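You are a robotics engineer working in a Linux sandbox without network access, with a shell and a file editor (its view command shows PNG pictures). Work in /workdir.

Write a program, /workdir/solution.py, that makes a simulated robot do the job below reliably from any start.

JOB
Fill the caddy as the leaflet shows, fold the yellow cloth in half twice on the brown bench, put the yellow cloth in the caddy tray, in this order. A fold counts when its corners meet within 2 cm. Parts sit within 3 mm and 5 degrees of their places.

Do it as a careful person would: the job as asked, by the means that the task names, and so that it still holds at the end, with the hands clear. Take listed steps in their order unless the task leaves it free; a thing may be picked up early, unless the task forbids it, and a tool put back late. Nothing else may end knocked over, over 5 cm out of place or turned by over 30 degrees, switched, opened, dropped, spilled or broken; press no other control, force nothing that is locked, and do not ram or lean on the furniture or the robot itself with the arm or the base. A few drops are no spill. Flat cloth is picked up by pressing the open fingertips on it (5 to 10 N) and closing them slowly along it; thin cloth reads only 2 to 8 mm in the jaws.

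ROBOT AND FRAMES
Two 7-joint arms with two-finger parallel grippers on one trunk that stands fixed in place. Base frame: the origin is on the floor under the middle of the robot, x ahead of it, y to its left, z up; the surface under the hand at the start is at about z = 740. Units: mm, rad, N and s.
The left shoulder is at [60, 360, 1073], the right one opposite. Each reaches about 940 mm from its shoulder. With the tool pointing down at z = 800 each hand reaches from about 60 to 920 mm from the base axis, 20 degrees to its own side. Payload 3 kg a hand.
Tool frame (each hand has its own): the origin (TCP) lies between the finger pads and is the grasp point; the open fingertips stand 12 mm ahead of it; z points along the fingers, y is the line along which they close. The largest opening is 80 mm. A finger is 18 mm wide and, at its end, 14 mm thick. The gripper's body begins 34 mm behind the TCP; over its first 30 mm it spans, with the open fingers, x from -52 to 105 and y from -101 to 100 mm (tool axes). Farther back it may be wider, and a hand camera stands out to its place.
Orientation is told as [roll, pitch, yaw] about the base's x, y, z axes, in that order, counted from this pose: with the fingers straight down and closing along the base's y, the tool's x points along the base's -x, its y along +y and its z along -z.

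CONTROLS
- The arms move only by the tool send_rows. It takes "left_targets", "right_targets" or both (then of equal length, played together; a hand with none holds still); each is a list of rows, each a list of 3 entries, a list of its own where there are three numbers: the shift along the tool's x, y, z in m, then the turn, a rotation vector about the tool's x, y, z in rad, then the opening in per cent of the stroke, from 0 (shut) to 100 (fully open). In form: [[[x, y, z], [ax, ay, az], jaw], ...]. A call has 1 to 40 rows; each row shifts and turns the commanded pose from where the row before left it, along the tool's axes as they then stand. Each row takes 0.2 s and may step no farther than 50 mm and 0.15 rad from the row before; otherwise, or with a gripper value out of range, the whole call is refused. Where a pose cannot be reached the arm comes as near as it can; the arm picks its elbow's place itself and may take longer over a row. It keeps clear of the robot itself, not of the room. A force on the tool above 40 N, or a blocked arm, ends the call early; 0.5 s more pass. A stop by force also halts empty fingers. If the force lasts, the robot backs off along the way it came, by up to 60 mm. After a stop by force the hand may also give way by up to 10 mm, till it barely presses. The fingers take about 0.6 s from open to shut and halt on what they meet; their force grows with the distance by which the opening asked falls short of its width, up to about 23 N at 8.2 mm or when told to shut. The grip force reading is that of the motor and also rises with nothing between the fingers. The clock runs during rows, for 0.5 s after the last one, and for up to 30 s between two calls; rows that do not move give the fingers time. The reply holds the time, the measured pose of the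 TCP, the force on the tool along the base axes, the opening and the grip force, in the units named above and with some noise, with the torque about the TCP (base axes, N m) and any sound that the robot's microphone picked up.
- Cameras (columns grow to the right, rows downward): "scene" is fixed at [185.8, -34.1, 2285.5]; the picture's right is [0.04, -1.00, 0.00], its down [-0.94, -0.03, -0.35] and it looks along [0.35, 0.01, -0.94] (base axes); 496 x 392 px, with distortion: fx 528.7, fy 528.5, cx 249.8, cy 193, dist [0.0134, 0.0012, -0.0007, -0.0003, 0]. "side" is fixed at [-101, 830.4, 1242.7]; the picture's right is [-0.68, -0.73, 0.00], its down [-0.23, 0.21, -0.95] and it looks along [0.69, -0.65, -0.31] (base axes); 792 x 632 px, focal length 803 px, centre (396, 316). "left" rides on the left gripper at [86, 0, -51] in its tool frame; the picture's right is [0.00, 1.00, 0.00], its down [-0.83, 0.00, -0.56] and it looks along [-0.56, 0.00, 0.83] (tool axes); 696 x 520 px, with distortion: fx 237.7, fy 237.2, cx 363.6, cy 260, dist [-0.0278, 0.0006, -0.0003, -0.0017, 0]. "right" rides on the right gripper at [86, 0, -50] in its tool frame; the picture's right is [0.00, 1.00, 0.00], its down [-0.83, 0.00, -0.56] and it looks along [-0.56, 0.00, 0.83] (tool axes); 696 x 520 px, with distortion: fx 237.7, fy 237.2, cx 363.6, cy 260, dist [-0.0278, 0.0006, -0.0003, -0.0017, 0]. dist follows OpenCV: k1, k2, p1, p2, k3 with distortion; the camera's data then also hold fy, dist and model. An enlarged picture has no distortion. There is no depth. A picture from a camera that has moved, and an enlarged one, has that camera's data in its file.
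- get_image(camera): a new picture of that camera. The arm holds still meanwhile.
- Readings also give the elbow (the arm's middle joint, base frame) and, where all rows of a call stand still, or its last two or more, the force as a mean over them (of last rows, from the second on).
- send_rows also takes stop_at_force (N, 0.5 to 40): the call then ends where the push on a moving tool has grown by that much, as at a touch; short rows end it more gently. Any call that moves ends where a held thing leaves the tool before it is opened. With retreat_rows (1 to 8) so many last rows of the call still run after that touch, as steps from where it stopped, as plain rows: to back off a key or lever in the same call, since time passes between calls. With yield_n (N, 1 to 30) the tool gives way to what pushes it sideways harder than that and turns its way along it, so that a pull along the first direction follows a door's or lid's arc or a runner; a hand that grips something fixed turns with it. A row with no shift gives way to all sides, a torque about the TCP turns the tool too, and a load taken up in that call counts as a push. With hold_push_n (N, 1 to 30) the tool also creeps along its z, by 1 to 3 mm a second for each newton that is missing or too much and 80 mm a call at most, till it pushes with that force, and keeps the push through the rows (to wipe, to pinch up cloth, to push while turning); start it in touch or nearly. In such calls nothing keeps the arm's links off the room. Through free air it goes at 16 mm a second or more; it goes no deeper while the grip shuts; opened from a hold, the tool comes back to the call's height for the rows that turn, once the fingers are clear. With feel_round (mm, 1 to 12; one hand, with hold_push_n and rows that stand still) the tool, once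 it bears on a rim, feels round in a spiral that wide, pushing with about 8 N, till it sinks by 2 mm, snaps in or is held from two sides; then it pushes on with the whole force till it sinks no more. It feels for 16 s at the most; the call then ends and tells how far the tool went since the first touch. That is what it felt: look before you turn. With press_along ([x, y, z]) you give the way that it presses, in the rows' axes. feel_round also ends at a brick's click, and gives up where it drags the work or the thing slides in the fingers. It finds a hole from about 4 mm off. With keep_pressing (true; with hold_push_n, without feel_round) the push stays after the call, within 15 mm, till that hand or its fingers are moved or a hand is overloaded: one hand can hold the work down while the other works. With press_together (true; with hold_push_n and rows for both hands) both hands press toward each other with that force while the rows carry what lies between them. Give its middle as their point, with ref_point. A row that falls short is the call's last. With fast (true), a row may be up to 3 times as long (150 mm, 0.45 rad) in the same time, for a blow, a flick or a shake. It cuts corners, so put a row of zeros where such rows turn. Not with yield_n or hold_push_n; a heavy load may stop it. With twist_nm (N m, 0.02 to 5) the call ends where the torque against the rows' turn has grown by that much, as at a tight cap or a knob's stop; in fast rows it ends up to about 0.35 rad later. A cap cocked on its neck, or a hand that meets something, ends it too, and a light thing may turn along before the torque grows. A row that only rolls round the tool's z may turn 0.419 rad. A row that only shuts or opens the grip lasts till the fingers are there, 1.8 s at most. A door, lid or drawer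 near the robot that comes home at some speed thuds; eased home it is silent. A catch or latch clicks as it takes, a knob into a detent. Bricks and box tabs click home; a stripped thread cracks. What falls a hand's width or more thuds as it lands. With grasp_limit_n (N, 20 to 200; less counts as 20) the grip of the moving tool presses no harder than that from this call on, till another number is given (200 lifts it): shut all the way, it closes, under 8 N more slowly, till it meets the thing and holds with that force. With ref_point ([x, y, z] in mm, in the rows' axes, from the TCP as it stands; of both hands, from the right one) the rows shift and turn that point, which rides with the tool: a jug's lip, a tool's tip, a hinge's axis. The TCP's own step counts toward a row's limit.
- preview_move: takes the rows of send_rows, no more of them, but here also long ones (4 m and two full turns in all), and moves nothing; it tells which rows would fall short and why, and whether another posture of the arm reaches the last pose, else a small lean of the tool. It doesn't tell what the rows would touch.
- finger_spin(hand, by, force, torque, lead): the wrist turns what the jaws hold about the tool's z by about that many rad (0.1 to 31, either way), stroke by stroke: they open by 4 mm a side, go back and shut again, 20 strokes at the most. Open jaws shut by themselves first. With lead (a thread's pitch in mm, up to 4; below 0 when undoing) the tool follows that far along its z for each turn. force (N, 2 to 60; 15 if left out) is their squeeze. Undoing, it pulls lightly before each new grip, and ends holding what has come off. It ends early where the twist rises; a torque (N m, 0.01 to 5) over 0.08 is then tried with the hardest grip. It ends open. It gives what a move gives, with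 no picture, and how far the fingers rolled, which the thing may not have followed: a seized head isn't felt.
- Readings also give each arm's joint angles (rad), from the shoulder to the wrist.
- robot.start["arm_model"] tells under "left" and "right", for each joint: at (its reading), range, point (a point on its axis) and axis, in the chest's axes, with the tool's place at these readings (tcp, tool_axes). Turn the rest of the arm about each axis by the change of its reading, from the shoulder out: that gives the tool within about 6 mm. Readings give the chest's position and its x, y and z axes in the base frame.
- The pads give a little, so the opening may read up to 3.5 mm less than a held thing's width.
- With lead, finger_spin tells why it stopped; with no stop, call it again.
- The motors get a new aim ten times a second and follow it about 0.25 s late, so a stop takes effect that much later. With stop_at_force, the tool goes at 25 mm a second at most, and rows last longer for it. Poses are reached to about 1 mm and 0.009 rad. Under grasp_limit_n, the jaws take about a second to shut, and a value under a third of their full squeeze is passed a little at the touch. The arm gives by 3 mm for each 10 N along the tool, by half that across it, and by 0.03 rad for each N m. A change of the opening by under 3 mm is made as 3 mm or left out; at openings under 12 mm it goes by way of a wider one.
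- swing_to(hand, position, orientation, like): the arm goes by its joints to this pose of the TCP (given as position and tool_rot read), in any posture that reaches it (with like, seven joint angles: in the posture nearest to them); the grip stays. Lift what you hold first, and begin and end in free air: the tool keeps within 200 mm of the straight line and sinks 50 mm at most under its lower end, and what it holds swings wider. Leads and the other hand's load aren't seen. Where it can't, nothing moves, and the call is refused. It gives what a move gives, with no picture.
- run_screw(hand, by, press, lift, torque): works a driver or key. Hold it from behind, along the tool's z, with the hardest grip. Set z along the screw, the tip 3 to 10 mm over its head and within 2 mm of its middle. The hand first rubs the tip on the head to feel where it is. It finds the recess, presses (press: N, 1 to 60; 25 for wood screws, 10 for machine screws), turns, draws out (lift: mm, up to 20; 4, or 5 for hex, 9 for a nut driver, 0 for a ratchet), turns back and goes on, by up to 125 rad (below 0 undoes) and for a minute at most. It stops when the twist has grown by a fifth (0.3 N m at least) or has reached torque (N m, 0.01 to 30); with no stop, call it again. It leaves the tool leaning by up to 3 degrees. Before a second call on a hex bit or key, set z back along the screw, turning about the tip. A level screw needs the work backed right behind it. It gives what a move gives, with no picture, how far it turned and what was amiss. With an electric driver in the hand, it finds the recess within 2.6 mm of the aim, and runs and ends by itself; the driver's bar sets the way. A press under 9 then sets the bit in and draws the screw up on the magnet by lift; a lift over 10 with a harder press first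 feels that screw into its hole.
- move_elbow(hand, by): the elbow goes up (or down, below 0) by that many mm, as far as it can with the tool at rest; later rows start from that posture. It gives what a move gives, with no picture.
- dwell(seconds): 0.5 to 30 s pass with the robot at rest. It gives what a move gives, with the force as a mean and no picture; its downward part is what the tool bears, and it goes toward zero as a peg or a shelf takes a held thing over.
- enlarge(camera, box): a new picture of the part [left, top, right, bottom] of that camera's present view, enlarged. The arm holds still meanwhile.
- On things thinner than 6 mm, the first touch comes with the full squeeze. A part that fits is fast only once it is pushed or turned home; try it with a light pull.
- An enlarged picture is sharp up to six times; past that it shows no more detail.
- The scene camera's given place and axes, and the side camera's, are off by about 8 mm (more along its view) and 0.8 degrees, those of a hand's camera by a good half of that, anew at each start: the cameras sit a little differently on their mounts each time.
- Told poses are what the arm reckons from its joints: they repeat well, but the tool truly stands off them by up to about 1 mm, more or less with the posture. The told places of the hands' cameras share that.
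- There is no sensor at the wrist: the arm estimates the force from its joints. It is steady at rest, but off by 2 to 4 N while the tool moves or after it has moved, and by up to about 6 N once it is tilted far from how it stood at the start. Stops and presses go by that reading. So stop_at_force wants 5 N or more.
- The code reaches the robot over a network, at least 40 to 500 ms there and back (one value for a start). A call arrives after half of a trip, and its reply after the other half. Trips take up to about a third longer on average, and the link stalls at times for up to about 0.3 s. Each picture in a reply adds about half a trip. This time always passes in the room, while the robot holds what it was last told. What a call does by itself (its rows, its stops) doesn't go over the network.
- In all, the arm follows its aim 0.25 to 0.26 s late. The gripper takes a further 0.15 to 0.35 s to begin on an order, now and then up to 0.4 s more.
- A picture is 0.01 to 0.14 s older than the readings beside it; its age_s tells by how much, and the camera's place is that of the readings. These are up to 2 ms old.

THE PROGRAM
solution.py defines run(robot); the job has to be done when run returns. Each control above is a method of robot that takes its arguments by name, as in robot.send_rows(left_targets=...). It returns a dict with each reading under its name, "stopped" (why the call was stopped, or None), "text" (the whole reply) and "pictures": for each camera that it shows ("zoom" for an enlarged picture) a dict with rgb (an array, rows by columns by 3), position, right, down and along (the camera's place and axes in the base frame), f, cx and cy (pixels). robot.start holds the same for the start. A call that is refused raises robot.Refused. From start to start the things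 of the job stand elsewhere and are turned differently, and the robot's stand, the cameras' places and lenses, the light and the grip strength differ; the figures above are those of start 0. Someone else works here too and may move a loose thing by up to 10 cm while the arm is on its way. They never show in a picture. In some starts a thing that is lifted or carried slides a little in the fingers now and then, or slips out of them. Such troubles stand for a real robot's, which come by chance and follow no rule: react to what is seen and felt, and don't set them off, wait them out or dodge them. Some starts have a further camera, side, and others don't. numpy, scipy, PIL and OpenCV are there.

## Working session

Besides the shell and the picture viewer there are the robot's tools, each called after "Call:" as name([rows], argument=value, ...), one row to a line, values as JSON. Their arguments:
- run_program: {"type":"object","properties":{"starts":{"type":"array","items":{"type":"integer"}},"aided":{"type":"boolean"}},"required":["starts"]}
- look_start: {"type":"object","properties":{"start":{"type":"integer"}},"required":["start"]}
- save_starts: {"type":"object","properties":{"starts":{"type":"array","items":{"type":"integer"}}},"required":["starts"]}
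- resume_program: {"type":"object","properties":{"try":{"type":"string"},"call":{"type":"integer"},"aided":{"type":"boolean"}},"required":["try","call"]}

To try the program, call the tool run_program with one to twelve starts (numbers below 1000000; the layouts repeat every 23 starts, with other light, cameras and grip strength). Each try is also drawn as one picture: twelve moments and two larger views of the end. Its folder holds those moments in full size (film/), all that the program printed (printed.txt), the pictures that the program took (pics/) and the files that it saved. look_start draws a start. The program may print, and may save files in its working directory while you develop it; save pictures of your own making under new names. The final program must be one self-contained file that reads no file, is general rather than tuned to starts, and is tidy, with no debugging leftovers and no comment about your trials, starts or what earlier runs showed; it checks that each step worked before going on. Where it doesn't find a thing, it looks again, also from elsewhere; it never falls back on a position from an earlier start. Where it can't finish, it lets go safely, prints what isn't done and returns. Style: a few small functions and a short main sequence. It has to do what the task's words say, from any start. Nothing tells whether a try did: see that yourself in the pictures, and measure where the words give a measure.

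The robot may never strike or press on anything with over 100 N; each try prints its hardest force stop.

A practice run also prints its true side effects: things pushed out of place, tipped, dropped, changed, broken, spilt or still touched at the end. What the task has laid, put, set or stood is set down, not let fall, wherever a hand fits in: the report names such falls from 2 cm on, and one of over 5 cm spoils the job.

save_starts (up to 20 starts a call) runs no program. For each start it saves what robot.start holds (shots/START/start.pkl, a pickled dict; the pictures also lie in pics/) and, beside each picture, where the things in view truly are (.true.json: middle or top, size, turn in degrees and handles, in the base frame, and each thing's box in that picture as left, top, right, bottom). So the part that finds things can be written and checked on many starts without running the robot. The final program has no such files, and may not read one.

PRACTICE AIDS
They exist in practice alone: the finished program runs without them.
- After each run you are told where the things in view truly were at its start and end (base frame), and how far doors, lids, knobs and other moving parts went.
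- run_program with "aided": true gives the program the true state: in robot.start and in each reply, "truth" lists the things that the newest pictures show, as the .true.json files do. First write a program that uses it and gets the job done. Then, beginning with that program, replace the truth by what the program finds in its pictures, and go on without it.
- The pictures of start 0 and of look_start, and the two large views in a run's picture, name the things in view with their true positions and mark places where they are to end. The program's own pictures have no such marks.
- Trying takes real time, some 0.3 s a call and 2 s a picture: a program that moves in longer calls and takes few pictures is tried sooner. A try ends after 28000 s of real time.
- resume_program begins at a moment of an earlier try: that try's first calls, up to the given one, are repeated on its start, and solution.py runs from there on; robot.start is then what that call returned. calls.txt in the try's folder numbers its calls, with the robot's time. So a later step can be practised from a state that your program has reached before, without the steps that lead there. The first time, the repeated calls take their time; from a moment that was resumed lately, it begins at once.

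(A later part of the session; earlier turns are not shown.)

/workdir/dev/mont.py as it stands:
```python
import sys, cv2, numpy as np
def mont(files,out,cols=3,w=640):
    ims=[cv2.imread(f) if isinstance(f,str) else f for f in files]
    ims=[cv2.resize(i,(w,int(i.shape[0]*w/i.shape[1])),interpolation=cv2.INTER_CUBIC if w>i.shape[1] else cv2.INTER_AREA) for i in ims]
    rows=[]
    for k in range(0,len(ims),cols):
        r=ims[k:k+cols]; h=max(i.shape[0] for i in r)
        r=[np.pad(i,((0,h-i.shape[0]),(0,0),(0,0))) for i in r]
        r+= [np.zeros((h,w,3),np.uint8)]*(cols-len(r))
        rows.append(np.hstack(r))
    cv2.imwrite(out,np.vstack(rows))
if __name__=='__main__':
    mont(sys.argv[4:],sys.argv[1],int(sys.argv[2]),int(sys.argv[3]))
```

```bash
cd /workdir; sed -n 420,640p dev/cloth.py; cat dev/lv.py; cat dev/c17.py dev/quick.py
```

```text
    return norm(np.subtract(*cloth.corners()[:2])) < 0.75 * SIZE


def overhang_for(cloth):
    """How far the cloth is to stand out over the bench's front: the thicker it is, the less it droops."""
    return 22.0 if cloth.area < 0.37 * SIZE ** 2 else 18.0


def slide_out(bot, scene, cloth):
    """Slides the cloth till its near edge overhangs the bench's front; returns where it then lies."""
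    near = cloth.corners()[:2]
    heading = heading_of(*near)
    if is_doubled(cloth):
        return steer(bot, cloth, [(near.mean(0) + 60 * ahead(heading), heading), (scene.lane(60 - overhang_for(cloth), 137), 0)])
    outward = (norm(near[0] - near[1]) / 2 - 16) * vec(1, -1)[:, None]
    ends = (near.mean(0) + 42 * ahead(heading), heading), (scene.lane(42 - overhang_for(cloth)), 0)
    slide(bot, cloth, [{h: tool_at(at(point, BENCH), cloth_axes(h, yaw, 0.17)) for h, point in zip(HANDS, middle + outward * ahead(yaw + np.pi / 2))}
                       for middle, yaw in ends])
    return scene.lane(130)


def overhangs(scene, cloth):
    """Whether the cloth's near edge is ready to be taken from the front."""
    left, right = cloth.corners()[:2]
    log("overhang", round(scene.front - left[0], 1), round(scene.front - right[0], 1))
    spare = scene.front - vec(left[0], right[0]) - overhang_for(cloth) + 2
    return (np.abs(spare) < overhang_for(cloth) - vec(13.5, 11.5)).all() and right[1] > scene.caddy[1] + 205


def clipping(points, height, lean, opening=0.0):
    """Poses of hands that lean back, with the tips of their lower fingers this high over the points {hand: point}."""
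    ys = [point[1] for point in points.values()]
    tilts = {h: (0.15 * (np.ptp(ys) < 150) - SIDE[h] * np.mean(ys) / 1200) * (len(points) > 1) for h in points}
    axes = {h: cloth_axes(h, 0, tilts[h], lean) for h in points}
    shift = opening / 2 * vec(np.cos(lean), 0, np.sin(lean))
    return {h: (at(point, BENCH + height) + shift - 12 * axes[h][:, 2], axes[h], opening) for h, point in points.items()}


def shifted(points, x, outward=0.0):
    return {h: point + [x, SIDE[h] * outward, 0] for h, point in points.items()}


def clip(bot, cloth, points, leans):
    """Takes an edge that overhangs the bench by its faces, hand by hand: the lower finger lifts it, the upper one closes on it.

    Returns the lean, out of those given, that the arms allow."""
    for hand, (position, axes, _) in list(clipping(shifted(points, -60), 150, leans[0], 64).items())[::-1]:
        bot.swing(hand, position + [0, 50 * SIDE[hand], 0], axes, ELBOW_OUT)
    check_unmoved(bot, "right", cloth)
    ways = {lean: [clipping(shifted(points, x), -30, lean, 64) for x in (-55, -6)] for lean in leans}
    lean = next((lean for lean in leans if bot.reaches(paths(ways[lean]))), None)
    if lean is None:
        raise Trouble("the edge of the cloth is out of reach")
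    follow(bot, ways[lean][:1] * 2)
    follow(bot, ways[lean][1:] * 2, step=15)
    for hand in points:
        follow(bot, [{hand: clipping(points, 3, lean, 54)[hand]}] * 2, step=10)
        follow(bot, [{hand: clipping(points, 3, lean, opening)[hand]} for opening in (44, 34, 24, 15, 7, 0, 0, 0)])
        log("posture", hand, vec(*bot.state[hand + "_joint angles"]), bot.state[hand + "_elbow"], bot.pos(hand) - clipping(points, 3, lean)[hand][0])
    log("clipped", lean, gaps(bot), [p[:2].round(1) for p in points.values()], trc(bot))
    return lean


def unclip(bot, points, height, lean):
    follow(bot, [clipping(points, height, lean, 28)] * 4)
    follow(bot, [clipping(shifted(points, -50), height - 4, lean - 0.2, 28)], within=30, step=10)
    follow(bot, [clipping(shifted(points, -60, 20), 150, 0.4, 28)])


def fold(bot, scene, cloth):
    """Lifts the cloth by its overhanging end, draws the other end onto the bench, and lays the first back on it.

    Returns where it then lies."""
    doubled, corners = is_doubled(cloth), cloth.corners()[:2]
    along, inset = unit(cloth.corners()[[3, 2]] - corners), vec((0, -16, 0), (0, 32 if doubled else 16, 0))
    depth = (scene.front - 3 - corners[:, :1]) / along[:, :1]
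    clips = dict(zip(HANDS, corners + depth * along + inset))
    log("depth", depth.ravel(), corners[:, :2].round(1).tolist())
    lean = clip(bot, cloth, clips, (0.7, 0.6, 0.5))
    if min(map(bot.gap, HANDS)) < (2.4 if doubled else 1.0):
        unclip(bot, clips, 3, lean)
        raise Trouble("a layer was left out")
    follow(bot, [clipping(clips, 40, lean), clipping(shifted(clips, -20), 200, 0.4), clipping(shifted(clips, -67), 290, 0.3)]
           + [clipping(shifted(clips, -67), 200, 0.3)] * 3, step=20, spin=0.1)
    log("hang", gaps(bot), trc(bot))
    follow(bot, [clipping(shifted(clips, 163), 90, 0.4), clipping(shifted(clips, 282 if doubled else 298), 47, 0.5)], within=25, step=18)
    follow(bot, [clipping(shifted(clips, 185), 138, 0.17)] * 2, within=25, step=14, spin=0.08)
    under = vec(*[Outline(bot.look(h), clips[h], reach=125).corners()[k] for k, h in enumerate(HANDS)])
    log("apex", under[:, :2].round(1).tolist(), gaps(bot), trc(bot))
    if norm(under - corners - [40, 0, 0]).max() > 55:
        under = corners + [40, 0, 0]
    fall_back = vec(10.5, 2, 0) if doubled else vec(10, 4, 0)
    left, right = under + (inset + depth * [1, 0, 0] + fall_back) @ turn(heading_of(*under) * UP).T
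    goal = {"left": right + min(norm(left - right), norm(clips["left"] - clips["right"]) + 2) * unit(left - right), "right": right}
    follow(bot, [clipping(shifted(goal, 70), 90, 0.5), clipping(shifted(goal, 20), 45, lean)] + [clipping(goal, 18, lean)] * 2, step=12, spin=0.08)
    log("laid", gaps(bot), [p[:2].round(1) for p in goal.values()], [(bot.pos(h) - clipping(goal, 18, lean)[h][0]).round(1) for h in HANDS], trc(bot))
    unclip(bot, goal, 18, lean)
    return under.mean(0) + [80, 0, 0]


def clip_point(cloth):
    """Where the near edge of the twice folded cloth is taken: beside its open corner."""
    left, right = cloth.corners()[:2]
    return left + 45 * unit(right - left)


def into_tray(scene, y, z, lean, opening=0.0):
    """The right hand's pose, turned to face left, with the tip of its lower finger over the tray."""
    tray = scene.caddy + scene.caddy_axes @ TRAY - [35, 0, 0]
    tilt = np.clip((12 - min(spare_reach("right", tray + [0, dy, 30], aim(np.pi)) for dy in (-90, 190))) / 170, 0, 0.25)
    axes = turn([lean, 0, 0]) @ aim(np.pi, -tilt)
    return {"right": (tray + [0, y, z] + opening / 2 * vec(0, np.cos(lean), np.sin(lean)) - 12 * axes[:, 2], axes, opening)}


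def stow(bot, scene, cloth):
    """Takes all layers of the folded cloth where it overhangs the bench, and draws it over the tray's left wall."""
    point = {"right": vec(scene.front - 3, clip_point(cloth)[1], BENCH)}
    withdraw(bot, "left")
    lean = clip(bot, cloth, point, (0.8, 0.7, 0.6))
    if bot.gap("right") < 3.6:
        unclip(bot, point, 3, lean)
        raise Trouble("a layer was left out")
    follow(bot, [clipping(point, 40, lean), clipping(shifted(point, 40), 210, 0.1)] + [into_tray(scene, 190, 205, 0.1)] * 4, step=18, spin=0.11)
    log("hang", gaps(bot), trc(bot))
    way = (190, 150, 0.1), (130, 115, 0.15), (70, 78, 0.2), (-5, 36, 0.25), (-50, 17, 0.25), (-50, 17, 0.25)
    follow(bot, [into_tray(scene, *place) for place in way], step=12)
    log("laid", gaps(bot), trc(bot))
    follow(bot, [into_tray(scene, -50, 17, 0.25, 22)] * 4)
    follow(bot, [into_tray(scene, *place, 22) for place in ((-74, 30, 0.25), (-85, 60, 0.25), (-85, 180, 0.1))], step=10)
    return scene.lane(160)


def see_tray(bot, scene):
    """The outline of the cloth in the tray."""
    tray = scene.caddy + scene.caddy_axes @ TRAY
    follow(bot, [{"right": viewpoint("right", tray + [20, 0, 0], np.pi, 1000, 60)}] * 2)
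    cloth = Outline(bot.look("right", tray + square(130, 130)), tray, tray[2] + 4, 200)
    log("TRAY", rel(bot))
    return cloth


def corners_meet(bot, cloth):
    """Looks closely at the open corner of the twice folded cloth, on the bench or in the tray."""
    hand, k, offset, yaw = ("left", 0, (-15, 15, 85), -np.pi / 4) if cloth.level == BENCH else ("right", 1, (-25, 35, 165), np.pi / 2)
    corner = cloth.corners()[k]
    follow(bot, [{hand: (*within_reach(hand, corner + offset, aim(yaw)), 80)}] * 2)
    apart = stagger(bot.look(hand, corner + 0.25 * (cloth.middle - corner) + square(45, 45)), cloth, k)
    log("CLOSE", round(apart, 1), rel(bot))
    return apart < 18 or DEV_NO_REDO


def recover(bot, scene):
    """Lays down whatever cloth a hand still holds; returns where it let go."""
    for hand in HANDS:
        if holds_cloth(bot, hand):
            try:
                return drag_out(bot, scene, hand)
            except Trouble as trouble:
                log("TROUBLE in recover", trouble)
    return {}


WHOLE, HALF = (SIZE - 24, SIZE + 14), (SIZE / 2 - 22, SIZE / 2 + 16)


def next_step(bot, scene, cloth, folds, tries):
    """What is to be done next with a cloth that has got so many folds; it is opened out unless it looks as they should leave it."""
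    if folds == 1 and cloth.oblong(WHOLE, HALF):
        return turn_round
    if folds == 0 and cloth.lies_open(drooping=tries > 0) or folds == 1 and cloth.oblong(HALF, WHOLE):
        return fold if overhangs(scene, cloth) else slide_out
    if folds == 2 and cloth.oblong(HALF, HALF) and (tries > 0 or corners_meet(bot, cloth)):
        return stow if overhangs(scene, cloth) else slide_out
    return open_out


def fold_and_stow(bot, scene):
    """Opens the cloth out, folds it twice and puts it in the tray; looks after each step, and starts over where one has failed."""
    find_front(bot, scene)
    folds, tries, near, held, best, doubt = None, 0, scene.cloth, {}, 0, 0
    for _ in range(STEPS):
        cloth, near = see_cloth(bot, scene, near), scene.lane(160)
        try:
            step = next_step(bot, scene, cloth, folds, tries) if tries < 6 else open_out
            log("STATE", folds, step.__name__, tries, doubt, rel(bot))
            tries += 1
            if step == open_out:
                folds, tries = 0, 0
                best, doubt = (cloth.area, 0) if cloth.area > 1.06 * best else (0.95 * best, doubt + 1)
                held = open_out(bot, scene, cloth, held, doubt)
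                continue
            near = step(bot, scene, cloth)
            if step == fold:
                folds, tries, held, best = folds + 1, 0, {}, 0
            if step == stow:
                folds, cloth = None, see_tray(bot, scene)
                if cloth.oblong(HALF, HALF) and corners_meet(bot, cloth):
                    return
                held, near = shake_out(bot, scene, cloth, [cloth.middle]), scene.lane(160)
        except Trouble as trouble:
            log("TROUBLE", trouble, gaps(bot), trc(bot))
            held = recover(bot, scene) or held
    raise Trouble("the cloth is not folded")


STEPS = 40
DEV_NO_REDO = False
import pickle,sys,cv2,numpy as np
sys.path.insert(0,'/workdir/dev')
from mont import mont
def load(run):
    V=pickle.load(open(f'/workdir/runs/{run}/views.pkl','rb'))
    for v in V: v['pic']['rgb']=cv2.imdecode(v['pic']['rgb'],1)
    return V
if __name__=='__main__':
    ims=[]
    for a in sys.argv[3:]:
        run,cs=a.split(':'); V={v['call']:v for v in load(run)}
        for c in (cs.split(',') if cs!='all' else V):
            im=V[int(c)]['pic']['rgb'][...,::-1].copy(); cv2.putText(im,f"{run.split('_')[1]} c{c}",(5,22),0,.8,(0,0,255),2); ims.append(im)
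    mont(ims,'/workdir/dev/m.png',int(sys.argv[1]),int(sys.argv[2]))


_open_out = open_out
T0 = []


def open_out(*a):
    if time.time() - T0[0] > 1650:
        raise Exception("out of time")
    return _open_out(*a)


def run(robot):
    T0.append(time.time())
    bot = Bot(robot)
    scene = Scene()
    quick_clear(bot, scene)
    fold_and_stow(bot, scene)


# ---- dev only: throw the parts off the bench
def quick_clear(bot, scene):
    calibrate_cameras(bot, scene, survey(bot, scene))
    y0 = max(0, scene.caddy[1] + 390)
    for part, foot in sorted(scene.feet.items(), key=lambda f: -f[0].height):
        if foot[1] > y0 + 420:
            continue
        hand = "left"
        for tilt in (0.15, 0.3, 0.45, 0.6, 0.7):
            axes = aim(bearing(hand, foot), tilt)
            if spare_reach(hand, foot + part.hold * UP, axes) > 5:
                break
        bot.both({"left": [(at(foot, 920), axes, 80)], "right": [parked("right")]}, step=140, spin=0.4, fast=True)
        bot.move(hand, (foot + part.hold * UP, axes, 80))
        bot.grip(hand, 0)
        bot.move(hand, (at(foot, 980), None, None), (vec(400, 560, 980), aim(), None), step=140, spin=0.4, fast=True)
        bot.grip(hand, 80)
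    scene.feet = {p: at(scene.hole(p), SEAT) for p in PARTS}
    scene.seated = list(PARTS)


def corners(bot):
    return vec(*truth(bot, "cloth")["own_corners"])
```

```bash
cd /workdir; ls -d runs/007*; cat runs/007_start1/log.txt | cut -c1-260 | head -70; cat runs/007_start1/printed.txt | head
```

```text
runs/007_start0
runs/007_start1
runs/007_start18
runs/007_start3
runs/007_start7
runs/007_start9
[8 c6] survey 4 {'oil bottle': (([588., 333., 740.]), (0.49)), 'wax brush': (([845., 410., 740.]), (0.56)), 'touch-up pen': (([730., 315., 740.]), (0.65)), 'wax tin': (([780., 641., 740.]), (0.57)), 'filler stick': (([935., 460., 740.]), (0.53)), 'graphite puf
[18 c15] mount {'left': ([-0.54,  4.32, -4.57, -0.  ,  0.  , -0.01]), 'right': ([ 2.58, -2.14,  0.96, -0.01,  0.  ,  0.  ])} [ 730.86 -170.98  768.  ] 0.0014656135920950522 {'oil bottle': ([584.5, 334.8, 740. ]), 'wax brush': ([851.4, 415.9, 740. ]), 'touch-up
[18 c15] PLAN oil bottle 18.1 left [  8.  -3. -40.] [ 652.81 -131.09  748.  ]
[25 c17] spot oil bottle [586.46 334.77 740.  ] 0.73
[27 c19] spot oil bottle [586.66 335.66 740.  ] 0.74
[28 c21] spot oil bottle [589.   335.36 740.  ] 0.71
[30 c22] gripped 23.0 [-0.66 -1.07 95.9 ] [0.3 0.1 0.4] TRUE [587.0, 335.0, 790.0] tilt 1 z [740.0, 841.0]
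[30 c23] A [-1.95  0.26  2.99] [ 0.12 -0.96] [585.73 335.82 742.99] TRUE [587.0, 335.0, 790.0] tilt 1 z [740.0, 841.0]
[35 c27] slide 0.6 [0. 0. 0.] -> [-0.    0.07 -0.92] [0.19 0.01] [ 652.73 -130.47  808.96] TRUE [653.0, -132.0, 857.0] tilt 0 z [807.0, 907.0]
[35 c27] caddy [ 730.12 -168.09  770.6 ] [-0.74  2.88  2.6 ]
[39 c31] near [-0.66 -0.43 -0.45]
[41 c32] INSERT oil bottle (0, 0) 1.7 [ 0.7 -0.1  0.1] TRUE [652.0, -130.0, 798.0] tilt 0 z [748.0, 848.0]
[43 c34] left TRUE [652.0, -129.0, 798.0] tilt 0 z [748.0, 848.0]
[43 c34] PLAN wax brush 13.1 left [ 15.   4. -54.] [ 654.19 -208.22  748.  ]
[47 c36] spot wax brush [849.44 413.85 740.  ] 0.63
[49 c38] spot wax brush [848.94 414.65 740.  ] 0.49
[50 c40] spot wax brush [852.3  414.88 740.  ] 0.39
[52 c42] gripped 21.0 [-0.77  0.17 96.8 ] [ 0.8 -0.6  0.3] TRUE [849.0, 415.0, 801.0] tilt 0 z [740.0, 861.0]
[52 c43] A [-1.61 -0.04  1.87] [ 0.34 -0.07] [848.47 414.88 741.87] TRUE [849.0, 415.0, 801.0] tilt 0 z [740.0, 861.0]
[58 c47] slide 0.35 [0. 0. 0.] -> [-0.52  0.64 -0.34] [ 0.2  -0.01] [ 654.32 -208.08  810.33] TRUE [654.0, -209.0, 869.0] tilt 0 z [809.0, 930.0]
[58 c47] caddy [ 730.22 -167.09  770.55] [0.09 1.   2.55]
[62 c50] near [-0.21  0.12 -0.07]
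[64 c51] INSERT wax brush (0, 0) 1.5 [-1.3 -0.5  0.7] TRUE [655.0, -209.0, 809.0] tilt 1 z [748.0, 869.0]
[66 c53] left TRUE [655.0, -209.0, 808.0] tilt 0 z [748.0, 869.0]
[66 c53] PLAN touch-up pen 17.1 left [  0.  -4. -30.] [575.  60. 740.]
[71 c55] spot touch-up pen [739.32 314.24 740.  ] 0.7
[72 c57] spot touch-up pen [739.73 313.2  740.  ] 0.64
[74 c59] spot touch-up pen [740.25 313.09 740.  ] 0.59
[75 c60] gripped 16.5 [-0.82 -0.12 92.5 ] [-1.  -0.7 -1. ] TRUE [739.0, 312.0, 796.0] tilt 0 z [740.0, 852.0]
[75 c61] A [-1.66 -0.66  2.69] [-0.21  0.01] [739.22 312.47 742.69] TRUE [739.0, 312.0, 796.0] tilt 0 z [740.0, 852.0]
[80 c65] slide 0.47 [0. 0. 0.] -> [0.26 0.39 0.41] [-0.34 -0.07] [575.26  60.08 781.61] TRUE [575.0, 59.0, 835.0] tilt 0 z [779.0, 891.0]
[83 c69] near [-0.04 -0.05  0.51]
[85 c70] stand 3.4 TRUE [575.0, 59.0, 796.0] tilt 1 z [740.0, 852.0]
[87 c72] left TRUE [574.0, 60.0, 796.0] tilt 0 z [740.0, 852.0]
[87 c72] PLAN touch-up pen 10.4 right [28. 39. 59.] [ 654.28 -270.28  748.  ]
[94 c74] spot touch-up pen [575.  58. 740.] 0.62
[95 c76] spot touch-up pen [576.53  61.23 740.  ] 0.55
[97 c78] spot touch-up pen [576.93  61.76 740.  ] 0.47
[98 c79] gripped 16.5 [ 0.51 -0.04 93.1 ] [-0.1  0.5 -0.2] TRUE [574.0, 60.0, 796.0] tilt 0 z [740.0, 852.0]
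[98 c80] A [ 0.57 -0.31  0.2 ] [-1.35  0.45] [575.73  60.16 740.2 ] TRUE [574.0, 60.0, 796.0] tilt 0 z [740.0, 852.0]
[103 c84] slide 0.38 [ 0.  -0.  -1.5] -> [-0.29  0.45  0.21] [ 0.09 -0.13] [ 653.72 -269.43  810.23] TRUE [655.0, -269.0, 866.0] tilt 1 z [810.0, 922.0]
[103 c84] caddy [ 730.08 -171.04  767.88] [-0.14 -3.95 -0.12]
[107 c88] near [0.45 0.49 0.23]
[109 c89] INSERT touch-up pen (0, 0) 0.2 [-0.1  2.9  1.9] TRUE [655.0, -273.0, 804.0] tilt 1 z [748.0, 860.0]
[111 c91] left TRUE [654.0, -274.0, 804.0] tilt 0 z [748.0, 860.0]
[111 c91] PLAN wax tin 14.6 left [ 22.  22. -40.] [594.13 -86.28 748.  ]
[116 c93] spot wax tin [783.31 640.8  740.  ] 0.72
[118 c95] spot wax tin [785.94 641.59 740.  ] 0.42
[119 c97] spot wax tin [798.65 642.52 740.  ] 0.26
[122 c99] gripped 54.3 [ 0.01  0.23 36.3 ] [ 1.4 -1.4 -0.2] TRUE [786.0, 639.0, 761.0] tilt 0 z [740.0, 783.0]
[122 c100] A [-7.95 -0.61  3.31] [-0.01  0.05] [783.52 638.18 743.31] TRUE [786.0, 639.0, 761.0] tilt 0 z [740.0, 783.0]
[128 c104] slide 0.53 [0. 0. 3.] -> [ 0.48  0.56 -0.24] [-0.03 -0.07] [595.87 -85.79 810.47] TRUE [597.0, -88.0, 829.0] tilt 0 z [807.0, 851.0]
[128 c104] caddy [ 729.49 -167.61  770.14] [-0.59  3.43  2.14]
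[130 c105] near [ 0.15  0.03 -0.02]
[132 c106] INSERT wax tin (0, 0) 3.1 [-0.4 -0.7  0.8] TRUE [595.0, -85.0, 770.0] tilt 0 z [748.0, 791.0]
[134 c108] left TRUE [594.0, -85.0, 769.0] tilt 0 z [748.0, 791.0]
[134 c108] PLAN filler stick 6.9 left [ 41.   7. -19.] [575. 180. 740.]
[139 c110] spot filler stick [942.6 462.6 740. ] 0.7
[141 c112] spot filler stick [948.06 464.49 740.  ] 0.53
[143 c114] spot filler stick [956.76 464.94 740.  ] 0.47
[145 c116] gripped 28.0 [ 0.01 -0.75 60.2 ] [ 0.5 -1.7  0.7] TRUE [945.0, 461.0, 779.0] tilt 1 z [740.0, 818.0]
[145 c117] A [-2.9  -0.5   1.62] [-0.14 -0.72] [943.77 461.92 741.62] TRUE [945.0, 461.0, 779.0] tilt 1 z [740.0, 818.0]
[150 c119] TROUBLE the left hand did not get there: None 28.0 80.1 TRUE [577.0, 179.0, 829.0] tilt 0 z [790.0, 868.0]
[153 c120] TROUBLE TRUE [577.0, 179.0, 829.0] tilt 0 z [790.0, 868.0]
[162 c129] survey 4 {'filler stick': (([575., 180., 740.]), (0.71)), 'graphite puffer': (([665., 330., 740.]), (0.7))} [ 730. -174.  768.] 0.699999988079071
[162 c129] PLAN filler stick 10.5 right [22. 46. -1.] [ 591.1 -179.   748. ]
[169 c131] spot filler stick [577. 178. 740.] 0.64
[171 c133] spot filler stick [576.57 179.97 740.  ] 0.57
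[172 c135] spot filler stick [576.69 180.49 740.  ] 0.56
[174 c136] gripped 28.0 [ 0.1   0.65 60.8 ] [1.2 0.7 0. ] TRUE [576.0, 179.0, 779.0] tilt 0 z [740.0, 818.0]
```

```bash
cd /workdir; for r in runs/007*; do echo == $r; grep -n -A3 -E "STOPPED|TROUBLE|MOVED" $r/log.txt | cut -c1-230 | head -24; done; grep -h INSERT runs/007*/log.txt | cut -c1-140 | awk '{print}' | tail -62
```

```text
== runs/007_start0
52:[151 c101] STOPPED stopped in row 4 (left hand): the held thing left the tool; the commanded pose is now the measured one
53:[151 c101] TROUBLE the left hand did not get there: stopped in row 4 (left hand): the held thing left the tool; the commanded pose is now the measured one 0.0 79.7 TRUE [884.0, 329.0, 761.0] tilt 0 z [740.0, 783.0]
54:[154 c102] TROUBLE TRUE [884.0, 329.0, 761.0] tilt 0 z [740.0, 783.0]
55-[165 c111] survey 4 {'wax tin': (([888., 333., 740.]), (0.52)), 'filler stick': (([680., 350., 740.]), (0.85)), 'graphite puffer': (([800., 405., 740.]), (0.63))} [ 730. -322.  768.] 0.699999988079071
56-[165 c111] PLAN wax tin 13.5 left [ 15.  -2. -48.] [ 594.2 -237.   748. ]
57-[173 c113] spot wax tin [884.1 329.  740. ] 0.68
--
62:[182 c120] STOPPED stopped in row 9 (left hand): the held thing left the tool; the commanded pose is now the measured one
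63:[182 c120] TROUBLE the left hand did not get there: stopped in row 9 (left hand): the held thing left the tool; the commanded pose is now the measured one 0.0 79.7 TRUE [820.0, 207.0, 761.0] tilt 0 z [740.0, 783.0]
64:[185 c121] TROUBLE TRUE [820.0, 207.0, 761.0] tilt 0 z [740.0, 783.0]
65-[196 c130] survey 4 {'wax tin': (([821., 208., 740.]), (0.62)), 'filler stick': (([680., 350., 740.]), (0.86)), 'graphite puffer': (([800., 405., 740.]), (0.64))} [ 730. -320.  768.] 0.6983620524406433
66-[196 c130] PLAN wax tin 13.0 left [ 15. -11. -48.] [ 594.2 -235.   748. ]
67-[203 c132] spot wax tin [819.3 208.1 740. ] 0.7
--
116:[328 c225] STOPPED stopped in row 13 (left hand): the held thing left the tool; the commanded pose is now the measured one
117:[328 c225] TROUBLE the left hand did not get there: stopped in row 13 (left hand): the held thing left the tool; the commanded pose is now the measured one 0.0 79.9 TRUE [669.0, 98.0, 753.0] tilt 90 z [736.0, 770.0]
118:[331 c226] TROUBLE TRUE [668.0, 99.0, 752.0] tilt 90 z [735.0, 769.0]
119-[348 c240] survey 8 {'graphite puffer': (([ 670., -245.,  740.]), (0.33))} [ 730. -324.  768.] 0.699999988079071
120-[348 c240] PLAN graphite puffer 1.0 right [-24.  51.  35.] [575.   0. 740.]
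121-[356 c242] spot graphite puffer [ 658. -239.  740.] 0.0
== runs/007_start1
63:[150 c119] TROUBLE the left hand did not get there: None 28.0 80.1 TRUE [577.0, 179.0, 829.0] tilt 0 z [790.0, 868.0]
64:[153 c120] TROUBLE TRUE [577.0, 179.0, 829.0] tilt 0 z [790.0, 868.0]
65-[162 c129] survey 4 {'filler stick': (([575., 180., 740.]), (0.71)), 'graphite puffer': (([665., 330., 740.]), (0.7))} [ 730. -174.  768.] 0.699999988079071
66-[162 c129] PLAN filler stick 10.5 right [22. 46. -1.] [ 591.1 -179.   748. ]
67-[169 c131] spot filler stick [577. 178. 740.] 0.64
--
125:[281 c248] TROUBLE the graphite puffer does not go into its hole 80.1 22.7 TRUE [602.0, -254.0, 830.0] tilt 15 z [781.0, 880.0]
126:[284 c249] TROUBLE TRUE [602.0, -254.0, 830.0] tilt 15 z [781.0, 880.0]
127-[292 c258] survey 4 {'graphite puffer': (([ 590., -250.,  740.]), (0.65))} [ 740. -208.  768.] 0.6959658265113831
128-[292 c258] PLAN graphite puffer -3.2 right [15. 22. 37.] [595.  40. 740.]
129-[298 c260] spot graphite puffer [ 596. -254.  740.] 0.69
--
132:[304 c267] STOPPED stopped in row 1 (right hand): the force on the tool passed its limit at 46 N (the readings are from after the stop); the commanded pose is now the measured one
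133-[305 c268] gripped 21.0 [ 2.57  0.7  72.2 ] [-0.6  1.1  7.2] TRUE [591.0, -255.0, 796.0] tilt 1 z [748.0, 844.0]
134-[305 c269] A [-8.73 -1.1   7.63] [-0.13  1.08] [ 592.62 -256.35  747.63] TRUE [591.0, -255.0, 796.0] tilt 1 z [748.0, 844.0]
135-[310 c273] slide 0.54 [ 0.  -0.  -1.5] -> [-0.06  0.2   0.22] [-0.47  0.15] [594.79  40.85 782.82] TRUE [594.0, 41.0, 831.0] tilt 0 z [783.0, 879.0]
--
145:[328 c291] TROUBLE the caddy is no longer at its place 80.1 22.7 TRUE [601.0, -293.0, 858.0] tilt 0 z [810.0, 906.0]
146:[331 c292] TROUBLE TRUE [601.0, -293.0, 858.0] tilt 0 z [810.0, 906.0]
147-[347 c307] survey 8 {'graphite puffer': (([ 600., -390.,  740.]), (0.32))} [ 730. -174.  768.] 0.699999988079071
148-[347 c307] PLAN graphite puffer 10.6 right [28.  7. 21.] [ 590.9 -258.8  748. ]
149-[352 c309] spot graphite puffer [ 590. -398.  740.] 0.06
== runs/007_start18
74:[212 c153] TROUBLE the wax tin does not go into its hole 80.0 52.1 TRUE [587.0, -586.0, 812.0] tilt 22 z [777.0, 846.0]
75:[215 c154] TROUBLE TRUE [586.0, -586.0, 812.0] tilt 22 z [778.0, 846.0]
76-[237 c169] survey 8 {'wax tin': (([ 596., -584.,  740.]), (0.35)), 'filler stick': (([610., -75., 740.]), (0.85)), 'graphite puffer': (([850.,  15., 740.]), (0.66))} [ 728. -664.  768.] 0.5778848703896564
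77-[237 c169] PLAN wax tin 13.1 right [ 28. -23. -23.] [ 589.32 -583.79  748.  ]
78-[244 c171] spot wax tin [ 608.4 -591.6  740. ] 0.27
== runs/007_start3
42:[112 c82] STOPPED stopped in row 15 (right hand): the held thing left the tool; the commanded pose is now the measured one
43:[112 c82] TROUBLE the right hand did not get there: stopped in row 15 (right hand): the held thing left the tool; the commanded pose is now the measured one 80.0 0.0 TRUE [602.0, -234.0, 761.0] tilt 0 z [740.0, 783.0]
44:[114 c83] TROUBLE TRUE [602.0, -234.0, 761.0] tilt 0 z [740.0, 783.0]
45-[123 c92] survey 4 {'wax tin': (([ 605., -233.,  740.]), (0.46)), 'filler stick': (([585.,  45., 740.]), (0.66)), 'graphite puffer': (([620., 295., 740.]), (0.64))} [ 730. -470.  768.] 0.699999988079071
46-[123 c92] PLAN wax tin 12.9 right [ 28.  13. -13.] [ 594.2 -385.   748. ]
47-[129 c94] spot wax tin [ 600.7 -233.4  740. ] 0.74
== runs/007_start7
98:[277 c182] STOPPED stopped in row 16 (right hand): the held thing left the tool; the commanded pose is now the measured one
99:[277 c182] TROUBLE the right hand did not get there: stopped in row 16 (right hand): the held thing left the tool; the commanded pose is now the measured one 80.0 0.0 TRUE [675.0, -243.0, 752.0] tilt 90 z [740.0, 764.0]
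100:[280 c183] TROUBLE TRUE [644.0, 33.0, 752.0] tilt 90 z [736.0, 768.0]
101-[297 c197] survey 8 {'graphite puffer': (([ 660., -435.,  740.]), (0.32))} [744. 140. 768.] 0.699999988079071
102-[297 c197] PLAN graphite puffer 11.6 right [41. -7. 37.] [604.9  55.2 748. ]
103-[304 c199] spot graphite puffer [ 670. -431.  740.] 0.08
== runs/007_start9
[50 c32] INSERT oil bottle (0, 0) -0.2 [ 1.6 -1.2  1.3] TRUE [653.0, -280.0, 798.0] tilt 0 z [748.0, 848.0]
[77 c51] INSERT wax brush (0, 0) 0.6 [ 1.4 -0.2  3. ] TRUE [654.0, -361.0, 809.0] tilt 0 z [748.0, 869.0]
[134 c89] INSERT touch-up pen (0, 0) 1.5 [ 1.4 -0.2  1.5] TRUE [655.0, -423.0, 804.0] tilt 1 z [748.0, 860.0]
[223 c148] INSERT wax tin (0, 0) 6.0 [-0.6  1.1  1.9] TRUE [596.0, -236.0, 771.0] tilt 3 z [747.0, 794.0]
[233 c157] INSERT wax tin (0, 0) 2.2 [ 0.7 -0.2  1.6] TRUE [595.0, -235.0, 770.0] tilt 0 z [748.0, 791.0]
[288 c195] INSERT filler stick (0, 0) 19.4 [1.9 0.6 0.1] TRUE [592.0, -326.0, 806.0] tilt 2 z [766.0, 845.0]
[299 c204] INSERT filler stick (0, 0) 19.9 [0.8 0.1 1. ] TRUE [591.0, -326.0, 807.0] tilt 2 z [767.0, 846.0]
[309 c213] INSERT filler stick (1.3, 0) 1.0 [ 0.7 -1.1  1.8] TRUE [592.0, -325.0, 787.0] tilt 2 z [748.0, 827.0]
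[41 c32] INSERT oil bottle (0, 0) 1.7 [ 0.7 -0.1  0.1] TRUE [652.0, -130.0, 798.0] tilt 0 z [748.0, 848.0]
[64 c51] INSERT wax brush (0, 0) 1.5 [-1.3 -0.5  0.7] TRUE [655.0, -209.0, 809.0] tilt 1 z [748.0, 869.0]
[109 c89] INSERT touch-up pen (0, 0) 0.2 [-0.1  2.9  1.9] TRUE [655.0, -273.0, 804.0] tilt 1 z [748.0, 860.0]
[132 c106] INSERT wax tin (0, 0) 3.1 [-0.4 -0.7  0.8] TRUE [595.0, -85.0, 770.0] tilt 0 z [748.0, 791.0]
[185 c146] INSERT filler stick (0, 0) 1.6 [0.9 1.6 1.8] TRUE [592.0, -176.0, 787.0] tilt 2 z [748.0, 827.0]
[231 c184] INSERT graphite puffer (0, 0) 27.5 [-0.9  1.8  0.5] TRUE [598.0, -254.0, 816.0] tilt 1 z [768.0, 865.0]
[238 c193] INSERT graphite puffer (0, 0) 30.3 [0.  0.2 0.7] TRUE [603.0, -252.0, 817.0] tilt 11 z [767.0, 867.0]
[244 c202] INSERT graphite puffer (1.3, 0) 30.7 [-0.7  0.7 -1.1] TRUE [605.0, -251.0, 817.0] tilt 11 z [767.0, 867.0]
[251 c211] INSERT graphite puffer (-1.3, 0) 30.4 [ 0.9  0.2 -0.1] TRUE [604.0, -254.0, 817.0] tilt 11 z [768.0, 866.0]
[259 c220] INSERT graphite puffer (0, 1.2) 19.0 [ 1.2  0.6 -0.3] TRUE [603.0, -253.0, 806.0] tilt 15 z [756.0, 855.0]
[266 c229] INSERT graphite puffer (0, -1.2) 28.8 [0.7 1.4 1.3] TRUE [605.0, -255.0, 817.0] tilt 11 z [768.0, 867.0]
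[273 c238] INSERT graphite puffer (2.6, 0) 30.6 [0.9 1.3 0.6] TRUE [607.0, -252.0, 817.0] tilt 12 z [768.0, 867.0]
[280 c247] INSERT graphite puffer (-2.6, 0) 18.8 [0.2 2.1 1.3] TRUE [602.0, -254.0, 806.0] tilt 15 z [756.0, 855.0]
[55 c31] INSERT oil bottle (0, 0) -0.1 [-0.7 -0.3 -0.4] TRUE [652.0, -629.0, 798.0] tilt 0 z [748.0, 848.0]
[87 c52] INSERT wax brush (0, 0) -0.0 [-0.9 -0.4  0.1] TRUE [654.0, -709.0, 809.0] tilt 0 z [748.0, 869.0]
[115 c71] INSERT touch-up pen (0, 0) 0.2 [-1.8  0.1  0.6] TRUE [655.0, -773.0, 804.0] tilt 1 z [748.0, 860.0]
[144 c91] INSERT wax tin (0, 0) 17.8 [-1.6  1.  -0.4] TRUE [587.0, -581.0, 790.0] tilt 4 z [765.0, 814.0]
[154 c100] INSERT wax tin (0, 0) 18.8 [-0.1  0.1 -0.7] TRUE [590.0, -585.0, 788.0] tilt 6 z [762.0, 813.0]
[164 c109] INSERT wax tin (1.3, 0) 18.4 [-1.6  0.7 -1.3] TRUE [593.0, -585.0, 787.0] tilt 6 z [762.0, 813.0]
[172 c116] INSERT wax tin (-1.3, 0) 18.2 [-0.8  0.2 -1.5] TRUE [587.0, -584.0, 789.0] tilt 5 z [764.0, 814.0]
[182 c125] INSERT wax tin (0, 1.2) 19.2 [-0.6  0.  -1.6] TRUE [590.0, -584.0, 789.0] tilt 7 z [762.0, 815.0]
[192 c134] INSERT wax tin (0, -1.2) 19.4 [-0.1  0.2 -2.1] TRUE [587.0, -586.0, 788.0] tilt 9 z [761.0, 815.0]
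[201 c143] INSERT wax tin (2.6, 0) 24.8 [-1.3  1.2 -0.8] TRUE [592.0, -588.0, 791.0] tilt 10 z [763.0, 818.0]
[211 c152] INSERT wax tin (-2.6, 0) 28.0 [-0.8 -0.7 -1.9] TRUE [586.0, -586.0, 787.0] tilt 22 z [752.0, 821.0]
[276 c193] INSERT filler stick (0, 0) 19.9 [ 0.6 -0.8 -1.4] TRUE [591.0, -676.0, 806.0] tilt 2 z [767.0, 846.0]
[287 c202] INSERT filler stick (0, 0) 0.2 [ 1.6 -0.4 -0.1] TRUE [591.0, -675.0, 787.0] tilt 1 z [748.0, 827.0]
[317 c222] INSERT graphite puffer (0, 0) 18.5 [-0.9 -0.2 -1. ] TRUE [591.0, -756.0, 814.0] tilt 0 z [766.0, 862.0]
[328 c231] INSERT graphite puffer (0, 0) 0.0 [ 0.   0.5 -0.7] TRUE [591.0, -756.0, 796.0] tilt 1 z [748.0, 844.0]
[44 c32] INSERT oil bottle (0, 0) 0.8 [ 0.   0.4 -0.6] TRUE [652.0, -429.0, 798.0] tilt 0 z [748.0, 848.0]
[68 c51] INSERT wax brush (0, 0) 0.1 [0.  0.1 0.6] TRUE [654.0, -510.0, 809.0] tilt 0 z [748.0, 869.0]
[93 c70] INSERT touch-up pen (0, 0) 1.5 [-0.4  0.7  0.3] TRUE [655.0, -573.0, 804.0] tilt 1 z [748.0, 860.0]
[145 c109] INSERT wax tin (0, 0) 1.3 [-1.   0.9  0.3] TRUE [596.0, -385.0, 770.0] tilt 0 z [748.0, 791.0]
[170 c128] INSERT filler stick (0, 0) 2.4 [-0.8  0.6 -1.2] TRUE [592.0, -474.0, 787.0] tilt 2 z [748.0, 827.0]
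[198 c147] INSERT graphite puffer (0, 0) 20.2 [-0.5  0.3 -0.3] TRUE [590.0, -556.0, 816.0] tilt 2 z [767.0, 864.0]
[207 c156] INSERT graphite puffer (0, 0) 19.7 [-0.1  0.7 -1. ] TRUE [590.0, -555.0, 816.0] tilt 3 z [767.0, 864.0]
[216 c165] INSERT graphite puffer (1.3, 0) 0.4 [-1.   0.5 -0.3] TRUE [591.0, -555.0, 796.0] tilt 0 z [748.0, 844.0]
[52 c32] INSERT oil bottle (0, 0) 0.7 [-1.3  1.2  0.6] TRUE [652.0, -431.0, 798.0] tilt 0 z [748.0, 848.0]
[107 c69] INSERT wax brush (0, 0) 0.1 [-0.7  0.4  0.7] TRUE [654.0, -509.0, 809.0] tilt 0 z [748.0, 869.0]
[163 c107] INSERT touch-up pen (0, 0) -0.6 [-1.1 -1.7  1.6] TRUE [655.0, -572.0, 804.0] tilt 0 z [748.0, 860.0]
[224 c146] INSERT wax tin (0, 0) 1.0 [-1.2  0.3  0.3] TRUE [594.0, -385.0, 770.0] tilt 0 z [748.0, 791.0]
[253 c165] INSERT filler stick (0, 0) 19.6 [-0.4  0.9 -0.6] TRUE [591.0, -475.0, 806.0] tilt 1 z [766.0, 845.0]
[260 c171] INSERT filler stick (0, 0) 1.3 [-0.9  0.1  0.4] TRUE [592.0, -475.0, 787.0] tilt 1 z [748.0, 827.0]
[79 c51] INSERT oil bottle (0, 0) -0.1 [-2.   0.   2.8] TRUE [652.0, -330.0, 798.0] tilt 0 z [748.0, 848.0]
[137 c90] INSERT wax brush (0, 0) -0.1 [-1.8  0.9  2.3] TRUE [655.0, -409.0, 809.0] tilt 0 z [748.0, 869.0]
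[192 c125] INSERT touch-up pen (0, 0) -1.0 [-2.4  1.4  3.4] TRUE [655.0, -473.0, 804.0] tilt 0 z [748.0, 860.0]
[222 c145] INSERT wax tin (0, 0) 2.5 [-0.5 -1.2 -0.2] TRUE [594.0, -285.0, 770.0] tilt 0 z [748.0, 791.0]
[252 c162] INSERT filler stick (0, 0) 1.3 [-1.1 -0.8  1.7] TRUE [592.0, -375.0, 787.0] tilt 2 z [748.0, 827.0]
[281 c181] INSERT graphite puffer (0, 0) 20.7 [-2.4  0.2  1.4] TRUE [589.0, -456.0, 816.0] tilt 1 z [768.0, 864.0]
[290 c190] INSERT graphite puffer (0, 0) 19.1 [-1.3  0.4  1.9] TRUE [591.0, -456.0, 815.0] tilt 0 z [767.0, 863.0]
[301 c199] INSERT graphite puffer (1.3, 0) 0.0 [-3.2  0.6  3.9] TRUE [591.0, -456.0, 796.0] tilt 1 z [748.0, 844.0]
```

```bash
cd /workdir; cat shots/0/pics/000_scene.true.json | head -120 | tr -d '\n' | sed 's/  */ /g' | cut -c1-2500; ls runs | cut -d_ -f1 | uniq -c | head -12 | tr '\n' ' '
```

```text
{"time_s": 0.0, "things": [{"name": "door oil bottle", "centre": [622.0, 206.0, 790.0], "size": [40.0, 40.0, 100.0], "yaw": 21.0, "tilt": 0, "foot_top_z": [740.0, 840.0], "box": [169, 216, 185, 236]}, {"name": "round wax brush", "centre": [636.0, 292.0, 800.0], "size": [23.0, 23.0, 121.0], "yaw": -100.0, "tilt": 0, "foot_top_z": [740.0, 861.0], "box": [140, 209, 154, 227]}, {"name": "touch-up pen", "centre": [712.0, 299.0, 796.0], "size": [17.0, 17.0, 112.0], "yaw": -69.0, "tilt": 0, "foot_top_z": [740.0, 852.0], "box": [141, 186, 154, 203]}, {"name": "small wax tin", "centre": [884.0, 330.0, 761.0], "size": [55.0, 55.0, 43.0], "yaw": 20.0, "tilt": 0, "foot_top_z": [740.0, 783.0], "box": [136, 136, 155, 158]}, {"name": "filler stick", "centre": [683.0, 347.0, 779.0], "size": [29.0, 29.0, 78.0], "yaw": 173.0, "tilt": 0, "foot_top_z": [740.0, 818.0], "box": [124, 195, 139, 213]}, {"name": "lock graphite puffer", "centre":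 [798.0, 406.0, 788.0], "size": [24.0, 24.0, 96.0], "yaw": -1.0, "tilt": 0, "foot_top_z": [740.0, 836.0], "box": [112, 161, 124, 177]}, {"name": "yellow cloth", "centre": [791.0, 4.0, 765.0], "corners": [[797.0, -94.0, 767.0], [842.0, -92.0, 749.0], [772.0, 148.0, 743.0], [753.0, 143.0, 741.0]], "top_z": 808.0, "own_corners": [[752.0, -11.0, 741.0], [830.0, -107.0, 746.0], [752.0, -44.0, 779.0], [753.0, 143.0, 741.0]], "lies_open": 0.2, "box": [201, 159, 283, 195]}, {"name": "brown bench", "top": [871.0, 0.0, 740.0], "size": [1340.0, 696.0], "yaw": -90.0}, {"name": "caddy tray", "top": [790.0, -320.0, 748.0], "size": [232.0, 202.0], "yaw": -90.0}, {"name": "plywood caddy", "centre": [730.0, -320.0, 762.0], "size": [250.0, 340.0, 45.0], "yaw": -90.0, "tilt": 0, "foot_top_z": [740.0, 785.0], "box": [311, 146, 398, 259]}]}
      1 003       1 004       6 005       4 006       6 007       4 008       6 009       1 010       1 011       1 012       8 013       1 014 
```

```bash
cd /workdir; grep -l "left the tool" runs/00[3-9]*/*.txt; for f in runs/00[3-6]*/log.txt; do grep -H -B4 -A1 "left the tool" $f | cut -c1-220; done | head -50; head -c 1500 runs/007_start0/calls.txt
```

```text
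runs/007_start0/log.txt
runs/007_start3/log.txt
runs/007_start7/log.txt
runs/009_start0/log.txt
runs/009_start1/log.txt
runs/009_start19/log.txt
runs/009_start3/log.txt
runs/009_start9/log.txt
1 3.0 s send_rows
2 3.3 s get_image
3 3.6 s get_image
4 8.8 s send_rows
5 9.1 s get_image
6 9.5 s get_image
7 15.0 s send_rows
8 15.3 s get_image
9 15.7 s get_image
10 18.2 s send_rows
11 18.4 s get_image
12 18.8 s get_image
13 21.5 s send_rows
14 21.8 s get_image
15 22.1 s get_image
16 29.1 s send_rows
17 29.4 s get_image
18 31.2 s send_rows
19 31.5 s get_image
20 33.1 s send_rows
21 33.4 s get_image
22 35.5 s send_rows
23 35.7 s enlarge
24 40.4 s send_rows
25 42.5 s send_rows
26 42.7 s get_image
27 43.2 s enlarge
28 44.8 s send_rows
29 45.8 s send_rows
30 46.8 s send_rows
31 47.7 s send_rows
32 50.1 s send_rows
33 51.3 s send_rows
34 52.4 s send_rows
35 56.4 s send_rows
36 56.6 s get_image
37 58.5 s send_rows
38 58.7 s get_image
39 60.4 s send_rows
40 60.6 s get_image
41 62.8 s send_rows
42 63.1 s enlarge
43 67.8 s send_rows
44 69.1 s send_rows
45 69.4 s get_image
46 70.0 s enlarge
47 71.6 s send_rows
48 72.5 s send_rows
49 73.5 s send_rows
50 74.5 s send_rows
51 77.0 s send_rows
52 78.4 s send_rows
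53 79.5 s send_rows
54 85.9 s send_rows
55 86.1 s get_image
56 87.9 s send_rows
57 88.2 s get_image
58 89.8 s send_rows
59 90.1 s get_image
60 92.6 s send_rows
61 92.8 s enlarge
62 96.4 s send_rows
63 98.0 s send_rows
64 98.2 s get_image
65 98.6 s enlarge
66 99.9 s send_rows
67 100.9 s send_rows
68 101.8 s send_rows
69 102.8 s send_rows
70 104.7 s send_rows
71 105.8 s send_rows
72 107.2 s send_rows
73 114.2 s send_rows
74 114.4 s get_image
75 116.4 s send_rows
76 116.6 s get_ima
```

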